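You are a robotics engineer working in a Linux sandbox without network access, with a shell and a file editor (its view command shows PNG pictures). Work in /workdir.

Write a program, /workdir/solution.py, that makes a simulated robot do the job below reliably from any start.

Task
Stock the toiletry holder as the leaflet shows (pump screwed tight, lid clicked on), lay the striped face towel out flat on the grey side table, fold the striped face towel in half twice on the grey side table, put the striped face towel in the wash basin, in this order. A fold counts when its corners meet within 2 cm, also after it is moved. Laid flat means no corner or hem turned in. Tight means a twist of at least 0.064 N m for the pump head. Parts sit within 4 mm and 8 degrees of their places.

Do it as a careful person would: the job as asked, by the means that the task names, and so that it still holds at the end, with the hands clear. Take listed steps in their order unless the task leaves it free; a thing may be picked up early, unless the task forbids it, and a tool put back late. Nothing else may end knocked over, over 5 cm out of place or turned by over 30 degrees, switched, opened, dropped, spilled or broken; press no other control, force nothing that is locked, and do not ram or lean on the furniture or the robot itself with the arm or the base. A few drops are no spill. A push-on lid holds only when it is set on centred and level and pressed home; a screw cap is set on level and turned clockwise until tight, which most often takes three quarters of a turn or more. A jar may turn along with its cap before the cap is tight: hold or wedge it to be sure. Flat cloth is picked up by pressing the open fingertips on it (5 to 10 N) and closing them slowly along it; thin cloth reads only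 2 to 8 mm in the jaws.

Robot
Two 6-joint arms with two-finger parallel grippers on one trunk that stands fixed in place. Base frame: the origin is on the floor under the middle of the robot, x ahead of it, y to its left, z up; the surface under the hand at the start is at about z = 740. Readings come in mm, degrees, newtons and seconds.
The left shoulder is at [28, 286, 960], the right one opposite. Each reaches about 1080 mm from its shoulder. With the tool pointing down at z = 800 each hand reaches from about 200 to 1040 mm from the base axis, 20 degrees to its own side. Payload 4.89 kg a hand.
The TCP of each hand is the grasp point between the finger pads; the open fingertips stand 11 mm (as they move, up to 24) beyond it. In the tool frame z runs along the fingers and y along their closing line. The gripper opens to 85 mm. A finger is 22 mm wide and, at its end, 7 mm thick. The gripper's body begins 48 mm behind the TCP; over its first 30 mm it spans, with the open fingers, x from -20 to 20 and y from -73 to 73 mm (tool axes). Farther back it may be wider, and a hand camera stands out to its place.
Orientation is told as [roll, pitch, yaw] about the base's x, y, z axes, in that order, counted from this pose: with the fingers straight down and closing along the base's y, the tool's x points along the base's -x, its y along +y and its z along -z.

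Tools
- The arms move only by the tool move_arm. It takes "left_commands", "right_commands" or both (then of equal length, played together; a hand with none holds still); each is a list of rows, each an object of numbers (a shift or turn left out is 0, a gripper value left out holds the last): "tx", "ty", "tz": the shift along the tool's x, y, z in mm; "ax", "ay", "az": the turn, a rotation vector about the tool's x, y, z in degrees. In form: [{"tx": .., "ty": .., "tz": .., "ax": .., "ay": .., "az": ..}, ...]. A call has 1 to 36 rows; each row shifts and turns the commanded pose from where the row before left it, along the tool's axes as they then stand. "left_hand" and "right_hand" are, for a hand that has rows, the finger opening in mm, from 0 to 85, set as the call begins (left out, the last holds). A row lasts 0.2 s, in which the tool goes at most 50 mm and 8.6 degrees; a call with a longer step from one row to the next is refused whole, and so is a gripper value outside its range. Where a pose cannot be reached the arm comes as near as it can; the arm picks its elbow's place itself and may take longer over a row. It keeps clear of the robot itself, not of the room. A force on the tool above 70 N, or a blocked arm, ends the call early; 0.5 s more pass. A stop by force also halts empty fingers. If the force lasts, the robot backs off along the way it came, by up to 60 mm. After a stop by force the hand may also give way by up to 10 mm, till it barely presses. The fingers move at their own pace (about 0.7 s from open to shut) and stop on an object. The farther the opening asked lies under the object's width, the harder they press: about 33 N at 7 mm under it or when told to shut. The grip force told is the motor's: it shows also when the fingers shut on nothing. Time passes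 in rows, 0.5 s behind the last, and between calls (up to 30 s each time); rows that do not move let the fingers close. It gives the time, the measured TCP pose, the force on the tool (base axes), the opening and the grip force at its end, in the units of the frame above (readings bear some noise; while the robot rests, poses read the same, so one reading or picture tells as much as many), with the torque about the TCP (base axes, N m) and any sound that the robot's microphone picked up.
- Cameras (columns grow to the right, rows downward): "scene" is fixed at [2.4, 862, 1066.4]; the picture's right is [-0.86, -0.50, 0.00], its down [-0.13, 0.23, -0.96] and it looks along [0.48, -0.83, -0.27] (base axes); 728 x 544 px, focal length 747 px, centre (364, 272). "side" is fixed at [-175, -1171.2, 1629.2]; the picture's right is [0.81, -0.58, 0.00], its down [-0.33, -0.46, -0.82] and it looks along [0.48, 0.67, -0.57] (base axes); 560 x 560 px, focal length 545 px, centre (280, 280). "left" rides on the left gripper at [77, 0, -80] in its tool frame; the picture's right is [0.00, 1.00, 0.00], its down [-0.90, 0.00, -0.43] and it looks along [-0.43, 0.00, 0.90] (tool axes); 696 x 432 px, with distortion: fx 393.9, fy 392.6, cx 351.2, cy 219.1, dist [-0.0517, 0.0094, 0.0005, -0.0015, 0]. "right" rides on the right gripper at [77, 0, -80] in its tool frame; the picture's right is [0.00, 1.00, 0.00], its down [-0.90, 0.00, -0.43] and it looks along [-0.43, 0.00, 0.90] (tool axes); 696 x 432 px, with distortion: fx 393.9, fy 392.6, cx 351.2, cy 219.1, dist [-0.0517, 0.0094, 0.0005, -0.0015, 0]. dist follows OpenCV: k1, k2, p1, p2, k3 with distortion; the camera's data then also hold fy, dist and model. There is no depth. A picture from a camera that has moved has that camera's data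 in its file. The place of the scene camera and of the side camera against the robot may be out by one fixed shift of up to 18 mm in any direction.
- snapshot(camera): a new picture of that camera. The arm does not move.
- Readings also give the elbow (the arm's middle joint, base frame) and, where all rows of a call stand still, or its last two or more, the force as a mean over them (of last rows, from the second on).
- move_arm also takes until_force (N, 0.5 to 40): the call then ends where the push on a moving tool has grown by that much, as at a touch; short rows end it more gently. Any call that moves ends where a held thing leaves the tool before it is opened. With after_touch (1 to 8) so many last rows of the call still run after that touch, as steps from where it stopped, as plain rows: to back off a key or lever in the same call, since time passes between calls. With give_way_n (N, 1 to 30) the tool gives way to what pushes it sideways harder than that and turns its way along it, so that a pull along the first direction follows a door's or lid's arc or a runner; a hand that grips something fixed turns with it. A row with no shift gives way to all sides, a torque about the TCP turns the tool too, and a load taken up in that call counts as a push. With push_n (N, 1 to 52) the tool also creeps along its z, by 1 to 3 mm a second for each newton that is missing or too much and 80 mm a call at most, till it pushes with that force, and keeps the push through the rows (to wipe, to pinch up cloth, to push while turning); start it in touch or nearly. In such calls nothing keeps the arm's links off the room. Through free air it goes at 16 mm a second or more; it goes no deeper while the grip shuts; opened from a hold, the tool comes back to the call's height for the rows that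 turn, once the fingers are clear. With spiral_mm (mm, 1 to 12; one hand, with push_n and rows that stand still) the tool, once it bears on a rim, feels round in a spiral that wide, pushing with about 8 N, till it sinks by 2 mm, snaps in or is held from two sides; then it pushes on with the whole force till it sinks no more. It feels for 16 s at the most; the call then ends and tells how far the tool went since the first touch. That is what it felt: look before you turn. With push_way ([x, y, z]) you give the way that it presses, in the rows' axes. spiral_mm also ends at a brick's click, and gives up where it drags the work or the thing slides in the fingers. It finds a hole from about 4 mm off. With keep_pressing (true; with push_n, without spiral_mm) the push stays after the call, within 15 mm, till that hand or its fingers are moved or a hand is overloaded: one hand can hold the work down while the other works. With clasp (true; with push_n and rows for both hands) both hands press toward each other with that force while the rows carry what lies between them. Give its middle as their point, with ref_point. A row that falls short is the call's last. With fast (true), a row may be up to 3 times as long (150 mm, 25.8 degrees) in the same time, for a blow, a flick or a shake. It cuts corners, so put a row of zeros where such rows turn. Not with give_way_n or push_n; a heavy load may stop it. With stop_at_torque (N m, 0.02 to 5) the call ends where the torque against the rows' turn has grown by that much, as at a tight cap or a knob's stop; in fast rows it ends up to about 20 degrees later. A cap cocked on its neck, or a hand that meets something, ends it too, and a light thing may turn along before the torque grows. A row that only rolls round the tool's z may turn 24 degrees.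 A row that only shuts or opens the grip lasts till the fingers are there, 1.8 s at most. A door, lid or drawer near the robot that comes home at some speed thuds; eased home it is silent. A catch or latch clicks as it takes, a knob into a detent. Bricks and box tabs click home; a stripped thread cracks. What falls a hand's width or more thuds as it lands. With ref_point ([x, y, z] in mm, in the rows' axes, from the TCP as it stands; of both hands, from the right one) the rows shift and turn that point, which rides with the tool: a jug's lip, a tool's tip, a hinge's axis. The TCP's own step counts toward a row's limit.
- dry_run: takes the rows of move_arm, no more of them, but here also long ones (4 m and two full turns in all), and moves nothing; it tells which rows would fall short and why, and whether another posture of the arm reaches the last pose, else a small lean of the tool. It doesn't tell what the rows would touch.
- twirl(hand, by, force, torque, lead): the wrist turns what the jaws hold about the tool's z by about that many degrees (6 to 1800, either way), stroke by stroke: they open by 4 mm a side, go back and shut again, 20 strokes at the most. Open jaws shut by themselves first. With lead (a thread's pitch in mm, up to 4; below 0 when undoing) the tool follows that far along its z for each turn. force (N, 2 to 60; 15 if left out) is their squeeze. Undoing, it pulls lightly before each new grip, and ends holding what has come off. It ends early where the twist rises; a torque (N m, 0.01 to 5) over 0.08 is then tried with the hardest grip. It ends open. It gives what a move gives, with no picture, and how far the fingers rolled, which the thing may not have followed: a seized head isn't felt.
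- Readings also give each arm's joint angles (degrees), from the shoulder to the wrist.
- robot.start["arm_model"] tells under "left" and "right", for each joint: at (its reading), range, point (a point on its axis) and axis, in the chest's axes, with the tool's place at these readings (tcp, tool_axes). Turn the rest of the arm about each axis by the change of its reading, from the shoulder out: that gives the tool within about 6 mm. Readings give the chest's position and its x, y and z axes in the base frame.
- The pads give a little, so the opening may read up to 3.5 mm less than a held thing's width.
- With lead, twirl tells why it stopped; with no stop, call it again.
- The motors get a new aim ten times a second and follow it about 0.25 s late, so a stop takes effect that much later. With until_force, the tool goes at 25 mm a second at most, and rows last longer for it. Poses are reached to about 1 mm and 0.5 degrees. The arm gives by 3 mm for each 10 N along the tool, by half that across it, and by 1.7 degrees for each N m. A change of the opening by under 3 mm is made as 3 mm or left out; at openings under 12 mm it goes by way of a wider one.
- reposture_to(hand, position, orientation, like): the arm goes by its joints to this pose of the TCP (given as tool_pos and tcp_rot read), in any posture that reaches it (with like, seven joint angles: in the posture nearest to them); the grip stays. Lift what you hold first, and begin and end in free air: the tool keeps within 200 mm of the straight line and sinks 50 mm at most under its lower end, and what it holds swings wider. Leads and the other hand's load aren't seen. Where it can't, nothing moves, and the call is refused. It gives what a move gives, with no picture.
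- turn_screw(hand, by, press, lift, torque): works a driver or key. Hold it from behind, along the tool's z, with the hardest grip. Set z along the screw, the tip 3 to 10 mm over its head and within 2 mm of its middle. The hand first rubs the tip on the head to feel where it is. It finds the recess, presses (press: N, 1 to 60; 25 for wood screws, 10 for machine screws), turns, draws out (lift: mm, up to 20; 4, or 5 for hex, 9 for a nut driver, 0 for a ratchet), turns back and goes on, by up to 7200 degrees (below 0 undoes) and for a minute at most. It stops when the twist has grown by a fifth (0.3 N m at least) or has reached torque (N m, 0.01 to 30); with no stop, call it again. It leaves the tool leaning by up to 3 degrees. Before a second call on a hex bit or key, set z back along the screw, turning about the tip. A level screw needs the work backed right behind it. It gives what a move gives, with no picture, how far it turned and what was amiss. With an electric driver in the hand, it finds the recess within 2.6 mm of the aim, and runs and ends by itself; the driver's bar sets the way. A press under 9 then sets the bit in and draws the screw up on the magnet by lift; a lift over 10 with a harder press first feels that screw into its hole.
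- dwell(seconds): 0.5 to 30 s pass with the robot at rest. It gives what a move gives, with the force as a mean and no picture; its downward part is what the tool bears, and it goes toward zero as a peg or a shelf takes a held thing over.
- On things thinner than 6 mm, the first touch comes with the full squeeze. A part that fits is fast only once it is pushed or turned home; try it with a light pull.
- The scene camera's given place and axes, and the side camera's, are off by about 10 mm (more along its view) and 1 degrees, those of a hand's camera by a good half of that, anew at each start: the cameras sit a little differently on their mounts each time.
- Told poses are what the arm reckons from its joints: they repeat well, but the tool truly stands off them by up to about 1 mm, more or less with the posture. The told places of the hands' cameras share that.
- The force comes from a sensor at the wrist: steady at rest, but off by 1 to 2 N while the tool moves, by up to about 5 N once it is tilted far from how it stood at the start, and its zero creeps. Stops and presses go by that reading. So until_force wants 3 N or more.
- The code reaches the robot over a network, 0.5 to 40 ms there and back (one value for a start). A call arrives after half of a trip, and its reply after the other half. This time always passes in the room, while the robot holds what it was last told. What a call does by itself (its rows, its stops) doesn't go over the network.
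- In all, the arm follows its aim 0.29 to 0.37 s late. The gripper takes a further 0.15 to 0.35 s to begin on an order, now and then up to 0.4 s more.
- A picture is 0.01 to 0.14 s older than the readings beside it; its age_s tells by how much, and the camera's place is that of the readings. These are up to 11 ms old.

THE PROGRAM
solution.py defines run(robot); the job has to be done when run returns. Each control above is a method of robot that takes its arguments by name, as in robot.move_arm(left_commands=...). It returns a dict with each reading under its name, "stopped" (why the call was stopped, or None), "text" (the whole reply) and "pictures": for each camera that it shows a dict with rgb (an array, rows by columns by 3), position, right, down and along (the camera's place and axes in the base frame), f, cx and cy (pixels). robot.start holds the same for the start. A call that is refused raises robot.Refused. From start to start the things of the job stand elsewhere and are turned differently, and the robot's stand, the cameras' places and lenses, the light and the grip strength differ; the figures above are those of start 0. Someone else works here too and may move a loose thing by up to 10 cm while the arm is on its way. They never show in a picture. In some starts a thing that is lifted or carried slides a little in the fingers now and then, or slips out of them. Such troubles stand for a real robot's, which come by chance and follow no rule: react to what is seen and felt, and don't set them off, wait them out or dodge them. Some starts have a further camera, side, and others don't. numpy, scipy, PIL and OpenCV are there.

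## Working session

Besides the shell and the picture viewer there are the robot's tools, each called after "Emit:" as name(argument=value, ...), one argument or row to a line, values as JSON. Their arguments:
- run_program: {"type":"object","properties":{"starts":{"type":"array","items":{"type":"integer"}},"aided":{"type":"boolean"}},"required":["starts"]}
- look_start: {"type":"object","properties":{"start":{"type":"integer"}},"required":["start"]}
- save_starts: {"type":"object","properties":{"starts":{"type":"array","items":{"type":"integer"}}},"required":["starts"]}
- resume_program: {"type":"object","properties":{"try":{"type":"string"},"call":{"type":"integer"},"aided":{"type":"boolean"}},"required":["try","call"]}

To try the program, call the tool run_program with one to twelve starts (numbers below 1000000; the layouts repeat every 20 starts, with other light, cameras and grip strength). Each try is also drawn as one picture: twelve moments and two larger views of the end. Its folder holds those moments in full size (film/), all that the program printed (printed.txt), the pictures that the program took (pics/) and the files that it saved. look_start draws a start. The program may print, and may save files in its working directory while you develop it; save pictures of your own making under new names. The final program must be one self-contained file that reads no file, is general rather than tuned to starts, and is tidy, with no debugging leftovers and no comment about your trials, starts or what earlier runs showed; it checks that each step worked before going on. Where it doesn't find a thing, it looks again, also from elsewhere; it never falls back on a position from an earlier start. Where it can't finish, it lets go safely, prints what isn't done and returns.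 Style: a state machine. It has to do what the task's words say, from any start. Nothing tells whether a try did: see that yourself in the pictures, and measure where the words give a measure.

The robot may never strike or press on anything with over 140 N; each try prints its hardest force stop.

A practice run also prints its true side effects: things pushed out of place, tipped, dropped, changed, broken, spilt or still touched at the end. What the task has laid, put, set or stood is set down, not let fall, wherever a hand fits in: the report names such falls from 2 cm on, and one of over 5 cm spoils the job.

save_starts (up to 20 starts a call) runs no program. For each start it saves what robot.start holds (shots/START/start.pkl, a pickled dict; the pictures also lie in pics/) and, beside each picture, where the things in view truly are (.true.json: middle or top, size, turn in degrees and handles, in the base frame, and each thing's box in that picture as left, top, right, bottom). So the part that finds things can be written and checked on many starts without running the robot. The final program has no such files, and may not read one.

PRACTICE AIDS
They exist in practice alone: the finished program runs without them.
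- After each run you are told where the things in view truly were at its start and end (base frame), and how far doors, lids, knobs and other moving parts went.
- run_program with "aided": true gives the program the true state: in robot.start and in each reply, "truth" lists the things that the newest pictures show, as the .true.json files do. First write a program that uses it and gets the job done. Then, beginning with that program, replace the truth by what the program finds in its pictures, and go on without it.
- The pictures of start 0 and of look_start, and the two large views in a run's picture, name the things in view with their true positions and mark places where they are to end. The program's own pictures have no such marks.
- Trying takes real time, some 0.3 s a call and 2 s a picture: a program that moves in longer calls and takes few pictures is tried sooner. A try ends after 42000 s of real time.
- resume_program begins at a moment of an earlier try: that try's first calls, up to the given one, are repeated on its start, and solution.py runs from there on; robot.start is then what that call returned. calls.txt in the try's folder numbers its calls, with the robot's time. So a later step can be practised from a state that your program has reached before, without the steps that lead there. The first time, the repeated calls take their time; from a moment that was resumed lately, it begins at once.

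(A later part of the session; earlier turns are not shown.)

View /workdir/v/a.png

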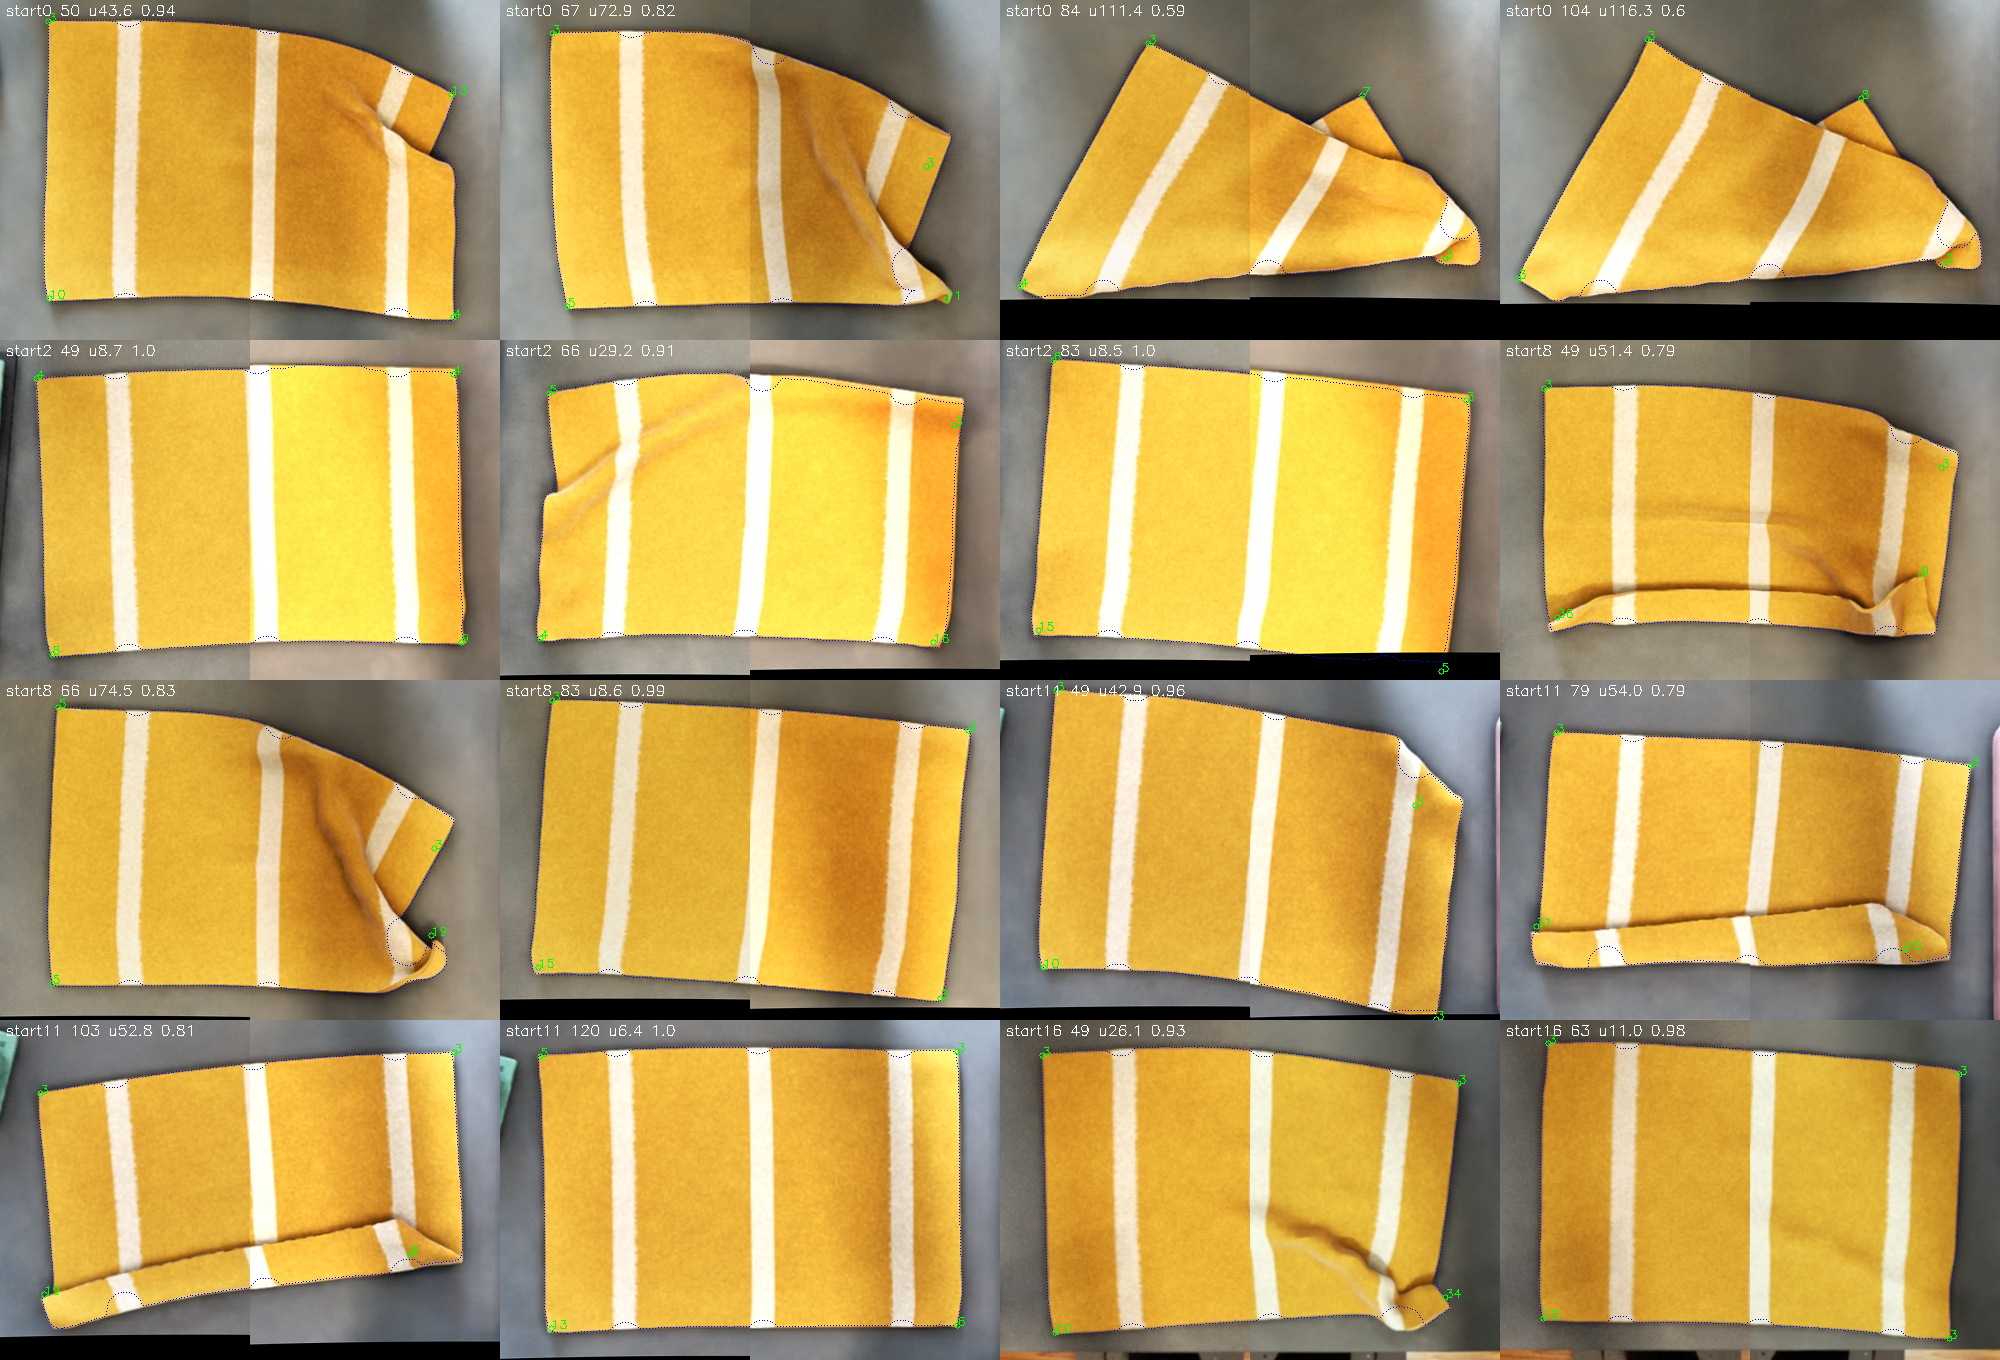

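```bash
cd /workdir; ls; wc -l prog/*; cat build.sh
```

```text
ba.json
ba.py
build.sh
dev_tail.py
devlib.py
dims.py
dims2.py
dv.py
ed.py
f2.py
lg.py
lib.py
mont.py
notes.txt
nts.py
o1.txt
o2.txt
pics
prog
rectv.py
runs
shots
solution.py
src
start0
t1.py
t10.py
t11.py
t12.py
t2.py
t3.py
t4.py
t5.py
t6.py
t7.py
t8.py
t9.py
t_cal.py
t_dry.py
t_find.py
t_hold.py
t_plan.py
t_table.py
tc.py
times.py
tl.py
truth.py
v
x.py
x1.py
   83 prog/00_head.py
  142 prog/10_shapes.py
  169 prog/20_vision.py
  154 prog/25_parts.py
  133 prog/30_table.py
  110 prog/35_cloth.py
  157 prog/40_robot.py
  158 prog/50_plan.py
  158 prog/55_scene.py
  350 prog/60_stock.py
  370 prog/70_towel.py
 1984 total
#!/bin/bash
# build.sh [extra files] -> solution.py ; lib.py is always the plain concatenation of prog/
cd /workdir; cat prog/*.py > lib.py; cat prog/*.py "$@" > solution.py
```

```bash
cd /workdir; cat prog/70_towel.py
```

```text
SIDES = {'left': 1, 'right': -1}

# A pinch: the opening of the fingers, how far inside the hem their middle is, and how far they lean.
Pinch = collections.namedtuple('Pinch', 'opening inset tilt')
P = dict(along=Pinch(40, 10, 9), athwart=Pinch(40, 14, 0), long=Pinch(44, 14, 0), drop1=(24, 0, 16, 95), aside=9,
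         short=Pinch(50, 18, 0), drop2=(30, 0, 26, 145), stow=Pinch(60, 22, 10), stow_at=60, lays=0, near=0.03)


def reach_of(pinch):
    """The length of cloth between the hem and the inner fingertip."""
    return pinch.inset + pinch.opening / 2


def pinch_pose(point, inward, yaw, pinch):
    """The tool's pose with the outer fingertip on the table beside the hem, and the inner one over the cloth."""
    tip = point + pinch.inset * inward
    tip[2] = TABLE_TOP + (pinch.opening / 2 + 7) * math.sin(math.radians(pinch.tilt))
    return turn(-pinch.tilt * across(inward), tip) @ backed(tool_pose(tip, yaw), finger_reach(pinch.opening))


def tip_pose(point, height, yaw, opening=4.0, lean=np.zeros(3)):
    """The tool's pose with its fingertips at a height over a point of the table."""
    tip = vec(point[0], point[1], TABLE_TOP + height)
    return turn(across(lean), tip) @ backed(tool_pose(tip, yaw), finger_reach(opening))


def arc(start, end, rise, height, yaw, tilt):
    """The poses that carry a pinched hem over the cloth and down to a height."""
    way = (end - start) * (1, 1, 0)
    return [tip_pose(start + part * way, lift * rise + part * height, yaw, lean=tilt * part * unit(way))
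            for part, lift in ((0.07, 0.37), (0.25, 0.82), (0.5, 0.93), (0.78, 0.42), (0.93, 0.13), (1, 0))]


class Job(Stocking):
    """Adds the states that deal with the towel."""

    def __init__(self, robot):
        super().__init__(robot)
        self.spot = self.basin_home = None
        self.tried, self.bunched = [], []
        self.lays = 0

    def move_both(self, ways, **options):
        if P.get('split'):
            for poses in zip(*ways.values()):
                stopped = self.hands.follow({hand: [pose] for hand, pose in zip(ways, poses)}, **options)
                if stopped:
                    break
        else:
            stopped = self.hands.follow(ways, **options)
        if stopped:
            raise Setback(f'a hand was stopped: {stopped}')

    def towel_view(self, hand):
        """A picture without the leaflet, whose drawings have the towel's colour."""
        view = self.hands.snapshot(hand)
        face = [(0, y, z) for y in np.linspace(-222, 222, 9) for z in np.linspace(0, 310, 9)]
        view.blank(carry(self.scene.poses['leaflet'], face))
        return view

    def outline(self, views, height=CLOTH_TOP):
        middle = self.scene.table[:2, 3]
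        return Outline(views, (middle - TABLE_SIZE / 2 + 8, middle + TABLE_SIZE / 2 - 8), height)

    def look_down(self, centre, distance):
        """A picture from each hand that can get over its side of a place."""
        goals = {}
        for hand, side in SIDES.items():
            self.rise(hand, 900)
            poses = (viewpoint(centre + side * 130 * Y, distance, 0, pitch) for pitch in (20, 10, 0))
            goals[hand] = next((pose for pose in poses if self.hands.arms[hand].strain(pose) < 2), PARKED[hand])
        self.fly(**goals)
        return [self.towel_view(hand) for hand in HANDS if goals[hand] is not PARKED[hand]]

    def see_towel(self, centre, distance=430):
        """The towel's outline; if a part of it is not in sight, the hands look from other places too."""
        views = []
        for aside in (-20, -70, 60):
            views += self.look_down(centre + aside * X, distance)
            towel = self.outline(views)
            if towel.whole:
                break
            centre, distance = towel.middle if towel.area > 2000 else self.spot, distance + 40
        if towel.area < 8000:
            raise Setback('the towel was not found')
        note('  towel', towel.whole, towel.area, towel.corners()[:, :2].round(1).tolist(), round(towel.unevenness(), 1))
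        return towel

    def map_towel(self):
        scene = self.scene
        self.rise()
        self.fly(left=PARKED['left'])
        views = self.look_round(carry(scene.table, (-110, -220, 0)), 400, ((-70, 10), (0, -10), (0, 35), (70, 10)), 'right')
        views += self.look_round(carry(scene.table, (-110, -330, 0)), 420, [(0, 15)], 'right')
        self.hands.calibrate('right', views)
        basin, share = find_basin(views, scene.table)
        note('  basin', place_of(basin), heading(basin[:3, 0]), share)
        scene.poses['basin'] = self.basin_home = basin
        near = scene.table[0, 3] - TABLE_SIZE[0] / 2
        x = near + np.clip(scene.poses['leaflet'][0, 3] - near - TOWEL_WIDTH - 80, 25, 90) + TOWEL_WIDTH / 2
        rims = np.vstack([carry(scene.board, ring(160, 120, 0, 10)[0]), carry(scene.poses['holder'], ring(110, 48, 0, 10)[0])])
        rims = np.vstack([rims, *(carry(scene.poses[name], SHAPES[name].shell(0, 50)) for name in SEATS if name in scene.poses)])
        left = rims[np.abs(rims[:, 0] - x) < TOWEL_WIDTH / 2 + 50, 1].min()
        wanted = left - 30 - TOWEL_LENGTH - 80 - 105
        y = min(max(wanted, scene.table[1, 3] - TABLE_SIZE[1] / 2 + 50), basin[1, 3])
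        self.spot = vec(x, left - 30 - TOWEL_LENGTH / 2 + np.clip(y - wanted - 20, -30, 60) / 3, TABLE_TOP)
        note('  room', self.spot, wanted - basin[1, 3], y - basin[1, 3])
        if y < basin[1, 3] - 5:
            self.slide_basin(vec(basin[0, 3], y, TABLE_TOP))
        scene.heaps = scene.heaps[:1]
        return 'spread'

    def slide_basin(self, goal):
        """Pushes the basin by its right wall with two fingers, which also set it straight."""
        hands, basin = self.hands, self.scene.poses['basin']
        away = goal[1] < basin[1, 3]
        start = carry(basin, (0, -105 + (45 if away else -36), 0))
        end = goal + (-105 + (14 if away else -11)) * Y
        ways = [[tip_pose(start, 150, yaw, 85), tip_pose(start, 32, yaw, 85), tip_pose(end, 32, yaw, 85)] for yaw in (-90, 90)]
        over, down, pushed = min(ways, key=lambda way: sum(map(hands.arms['right'].strain, way)))
        self.fly(right=over)
        self.move(raised(down, 35), hand='right')
        if hands.go(down, hand='right', step=5, until_force=6):
            raise Setback('the fingers met the rim of the basin')
        stopped = hands.go(pushed, hand='right', step=10, until_force=20)
        note('  pushed', stopped, hands.force('right'))
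        self.move(shift((6 if away else -6) * Y) @ hands.pose('right'), raised(hands.pose('right'), 120), hand='right')
        self.scene.poses['basin'] = shift(goal)

    def clearance(self, hand, tool, opening):
        """How far a hand that pinches there stays from the things; negative if it cannot get there."""
        if max(self.hands.arms[hand].strain(raised(tool, height)) for height in (0, 130)) == math.inf:
            return -1.0
        return Bodies(self.scene.things()).gaps(carry(tool, hand_points(opening))).min()

    def pinch(self, tools, marks, opening):
        """Presses the open fingertips on the cloth and closes them; returns the hands that have caught it.

        On the way down each hand checks that its mark, a tip of the outline, is still in its place.
        """
        hands = self.hands
        idle = {hand: PARKED[hand] for hand in HANDS if hand not in tools}
        self.fly(opening, **idle, **{hand: raised(tool, 130) for hand, tool in tools.items()})
        self.tried += marks.values()
        for hand in tools:
            offsets = [tip.place - marks[hand] for tip in self.outline([self.towel_view(hand)]).tips()]
            offset = min(offsets, key=norm, default=100 * X) * (1, 1, 0)
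            note('  hover', hand, offset[:2].round(1))
            if norm(offset) > 22:
                raise Setback('the towel is not where it was')
            tools[hand] = shift(offset) @ tools[hand]
        self.move_both({hand: [raised(tool, 45)] for hand, tool in tools.items()})
        landing = dict(tools)
        for _ in tools:
            if landing and hands.follow({hand: [raised(tool, 3)] for hand, tool in landing.items()}, step=5, until_force=4):
                del landing[max(landing, key=lambda hand: hands.force(hand)[2])]
            else:
                break
        hands.send({hand: [STILL] * 3 for hand in tools}, push_n=7)
        hands.send({hand: [STILL] for hand in tools}, 0, push_n=7)
        note('  pinched', [(hands.width(hand), (place_of(hands.pose(hand)) - place_of(tool)).round(1).tolist()) for hand, tool in tools.items()])
        return self.holders(tools)

    def holders(self, names=HANDS):
        return [hand for hand in names if 1 < self.hands.width(hand) < 28]

    def let_go(self, names, opening=30):
        hands = self.hands
        note('  let go', [(hands.width(hand), place_of(hands.pose(hand)).tolist(), hands.force(hand).tolist()) for hand in names])
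        hands.send({hand: [STILL] for hand in names}, opening)
        hands.follow({hand: [raised(hands.pose(hand), 70)] for hand in names}, step=14)

    def tries_at(self, tip):
        return sum(norm(place - tip.place) < 20 for place in self.tried)

    def tip_pinch(self, hand, tip, heaped):
        """The kind of pinch for a tip of the outline and the tool's pose, or None if there is no room for it.

        A tip of a heap that points away from the robot is pinched athwart. After a miss it is tried the other way.
        """
        def yaw_off(direction):
            return (heading(direction) - 60 * SIDES[hand]) % 180 - 90

        ways = [(P['along'], twist, twist) for twist in (0, 15, -15, 30, -30)] + [(P['athwart'], 0, 90)]
        if (heaped and abs(yaw_off(tip.inward)) > 45) == (self.tries_at(tip) % 2 == 0):
            ways.insert(0, ways.pop())
        for pinch, twist, closing in ways:
            inward, off = carry(turn(twist * Z), tip.inward), yaw_off(carry(turn(closing * Z), tip.inward))
            for yaw in (off, off - math.copysign(180, off)):
                tool = pinch_pose(tip.place, inward, 60 * SIDES[hand] + yaw, pinch)
                if abs(yaw) < 115 and self.clearance(hand, tool, pinch.opening) > 4:
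                    return pinch, tool
        return None

    def choose_tips(self, towel):
        """The tips that are most likely the ends of a long hem, or else one tip; and how to pinch them."""
        tips = towel.tips()
        note('  tips', [(*tip.place[:2].round().tolist(), round(heading(tip.inward)), tip.plain) for tip in tips])

        def cost(choice):
            places = [tip.place for tip in choice.values()]
            doubts = sum(20 * (not tip.plain) + 25 * self.tries_at(tip) for tip in choice.values())
            return abs(norm(places[0] - places[-1]) - TOWEL_LENGTH) + doubts + P['near'] * np.mean(places, 0)[0]

        choices = [dict(zip(HANDS, pair)) for pair in itertools.permutations(tips, 2)
                   if pair[0].place[1] - pair[1].place[1] > max(abs(pair[0].place[0] - pair[1].place[0]), 170)]
        for choice in sorted(choices + [{hand: tip} for hand in HANDS for tip in tips], key=cost):
            pinches = {hand: self.tip_pinch(hand, tip, towel.area < 70000) for hand, tip in choice.items()}
            if all(pinches.values()) and (len(pinches) == 1 or hands_apart(*(tool for _, tool in pinches.values()))):
                return choice, pinches
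        raise Setback('no corner of the towel can be pinched')

    def spread(self):
        """Looks whether the towel lies flat; if not, takes it up by its corners."""
        towel = self.see_towel(self.spot)
        if towel.whole and towel.unevenness() < 8 + min(max(self.lays - 2, 0), 5) and self.lays >= P['lays']:
            return 'fold_long'
        if self.lays > 5:
            return 'done'
        tips, pinches = self.choose_tips(towel)
        self.bunched = [hand for hand, (pinch, _) in pinches.items() if pinch is P['athwart']]
        tools = {hand: tool for hand, (_, tool) in pinches.items()}
        note('  chosen', {hand: (*tip.place[:2].round().tolist(), round(heading(tools[hand][:3, 1]) - 90)) for hand, tip in tips.items()}, self.bunched)
        caught = self.pinch(tools, {hand: tip.place for hand, tip in tips.items()}, P['along'].opening)
        if len(caught) < len(tools):
            self.let_go(tools)
            raise Setback('a corner was missed')
        self.tried = []
        return 'lay' if len(caught) == 2 else 'trail'

    def lay(self):
        """Lifts the towel by two corners, draws it taut and lays it down toward the robot."""
        hands = self.hands

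        def pair_at(x, half, height):
            return {hand: tip_pose(self.spot + (x + 40 * (hand in self.bunched and x < 0), side * half, 0), height, 60 * side)
                    for hand, side in SIDES.items()}

        def half_span():
            return norm(place_of(hands.pose('left')) - place_of(hands.pose('right'))) / 2

        far, near = TOWEL_WIDTH / 2, -TOWEL_WIDTH / 2
        half = max(half_span() - 12, 115)
        hands.follow({hand: [raised(hands.pose(hand), 100), pose] for hand, pose in pair_at(far + 45, half, 285).items()}, step=35)
        if len(self.holders()) == 2:
            hands.follow({hand: [pose] for hand, pose in pair_at(far + 45, 255, 285).items()}, step=3, until_force=3)
        note('  taut', round(2 * half_span()), hands.force('left'), hands.force('right'), hands.width('left'), hands.width('right'))
        if len(self.holders()) < 2 or half_span() < 160:
            return 'trail'
        way = [pair_at(x, half_span() - 3, height)
               for x, height in ((far + 15, 270), (far - 30, 240), (near + 60, 50), (near + 25, 19), (near + 5, 7))]
        if hands.follow({hand: [poses[hand] for poses in way] for hand in HANDS}, step=30):
            return 'trail'
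        self.let_go(HANDS, 24)
        self.lays += 1
        return 'spread'

    def trail(self):
        """Lets the towel hang from one hand, and draws it out on the table so that its corners show."""
        hands = self.hands
        for hand in self.holders()[:1]:
            side, other = SIDES[hand], HANDS[hand == 'left']
            hands.grip(60, other)
            self.rise(other, 1050)
            self.fly(**{other: PARKED[other]})
            start, end = self.spot + (70, -side * 130, 0), self.spot + (-110, side * 195, 0)
            way = [tip_pose(start + part * (end - start), height, 60 * side, lean=lean * unit(end - start))
                   for part, height, lean in ((0, 460, 35), (0.1, 410, 30), (0.9, 45, 0), (1, 7, 0))]
            note('  trail', [round(hands.arms[hand].strain(pose), 1) for pose in way])
            way = [pose for pose in way if hands.arms[hand].strain(pose) < math.inf]
            self.rise(hand, 860)
            self.move(*way, hand=hand, step=35)
            self.let_go([hand], 24)
        self.lays += 1
        return 'spread'

    def fold_over(self, ends, pinch, flop, drop):
        """Carries each hand's point of the hem over to its mate.

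        `ends` gives for each hand: its point and the mate, the corners next to them, and the hand's yaw.
        """
        hands = self.hands
        opening, tilt, height, rise = drop
        ways = {hand: unit(end - start) for hand, (start, end, *_) in ends.items()}
        tools = {hand: pinch_pose(start, ways[hand], yaw, pinch) for hand, (start, *_, yaw) in ends.items()}
        note('  clear', [round(self.clearance(hand, tool, pinch.opening)) for hand, tool in tools.items()])
        if len(self.pinch(tools, {hand: end[2] for hand, end in ends.items()}, pinch.opening)) < len(tools):
            self.let_go(tools)
            raise Setback('the hem was missed')
        starts = {hand: place_of(hands.pose(hand)) for hand in ends}
        goals = {hand: end - (flop + 0.38 * pinch.opening) * ways[hand] for hand, (_, end, *_) in ends.items()}
        self.move_both({hand: arc(starts[hand], goals[hand], rise, height, ends[hand][-1], tilt)[:4] for hand in ends}, step=30)
        for hand, (_, end, _, mate, _) in ends.items():
            towel = self.outline([self.towel_view(hand)])
            index = int((towel.points @ (ways[hand] + unit(mate - end)) - 0.3 * norm(towel.points - mate)).argmax())
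            moved = towel.corner(index) - mate
            note('  mate', hand, mate[:2], moved[:2])
            if norm(moved) < 40:
                goals[hand] = end + (moved @ ways[hand] - flop) * ways[hand]
        self.move_both({hand: arc(starts[hand], goals[hand], rise, height, ends[hand][-1], tilt)[4:] for hand in ends}, step=15)
        self.let_go(ends, opening)

    def fold_long(self):
        """Lays the far hem on the near one."""
        near_left, near_right, far_right, far_left = self.see_towel(self.spot).corners()
        hem = unit(far_left + near_left - far_right - near_right)
        middle = (near_left + near_right) / 2 - P['aside'] * hem
        half = norm(far_left - far_right) / 2 - 16
        ends = {}
        for hand, far, near in (('left', far_left, near_left), ('right', far_right, near_right)):
            side = SIDES[hand]
            ends[hand] = far - 16 * side * hem, middle + side * half * unit(near_left - near_right), far, near, heading(hem) - 90 + 90 * side
        P['split'] = True
        self.fold_over(ends, P['long'], reach_of(P['long']), P['drop1'])
        return 'fold_short'

    def fold_short(self):
        """Lays the left end on the right one."""
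        near_left, near_right, far_right, far_left = self.see_towel(self.spot - 68 * X, 350).corners()
        along = unit(near_right - near_left)
        start, end = (near + P.get('short_at', 64) * unit(far - near) for near, far in ((near_left, far_left), (near_right, far_right)))
        self.fold_over({'left': (start, end, near_left, near_right, heading(along) + 90)}, P['short'], reach_of(P['short']) - 7, P['drop2'])
        return 'stow'

    def take_packet(self, towel):
        """Pinches the folded towel at its hems, so that its layers stay together, and lifts it."""
        near_left, near_right, far_right, far_left = towel.corners()
        inward = unit(near_left + far_left - near_right - far_right)
        start, yaw = near_right + P['stow_at'] * unit(far_right - near_right), heading(inward) - 90
        tools = {'right': pinch_pose(start, inward, yaw, P['stow'])}
        note('  clear', round(self.clearance('right', tools['right'], P['stow'].opening)))
        if not self.pinch(tools, {'right': near_right}, P['stow'].opening):
            raise Setback('the hems were missed')
        start = place_of(self.hands.pose('right'))
        self.move_both({'right': [tip_pose(start + run * inward, height, yaw) for run, height in ((8, 50), (50, 130), (80, 190), (80, 250))]}, step=30)

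    def lay_packet(self, place, outward):
        """Draws the hanging towel down on a place, with its hems pointing `outward`."""
        yaw = heading(outward) + 90
        end = P.get('stow_end', 130) - reach_of(P['stow'])
        self.move(tip_pose(place - 80 * outward, 250, yaw), hand='right', step=30, rest=3)
        self.robot_look()
        way = [(-75, 190), (-50, 155), (end - 40, 65), (end - 17, 35), (end, 22)]
        self.move_both({'right': [tip_pose(place + run * outward, height + place[2] - TABLE_TOP, yaw) for run, height in way]}, step=22)
        self.let_go(['right'], P.get('stow_open', 40))

    def stow(self):
        """Lays the folded towel lengthwise in the basin."""
        scene = self.scene
        towel = self.see_towel(self.spot - (68, 150, 0), 350)
        basin, share = find_basin(towel.views + self.look_round(place_of(scene.poses['basin']), 400, [(0, 15)], 'right'), scene.table)
        note('  basin', place_of(basin), heading(basin[:3, 0]), share)
        scene.poses['basin'] = basin
        self.take_packet(towel)
        self.lay_packet(carry(basin, (0, 0, 4)), -basin[:3, 0])
        return 'finish'

    def robot_look(self):
        self.hands.robot.snapshot(camera='scene')

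    def finish(self):
        basin = self.scene.poses['basin']
        views = self.look_round(place_of(basin), 300, [(0, 20)], 'right')
        return 'done'


def hands_apart(left, right):
    return Bodies([(hand_shape(45), left)]).gaps(carry(right, hand_points(45))).min() >= 20
```

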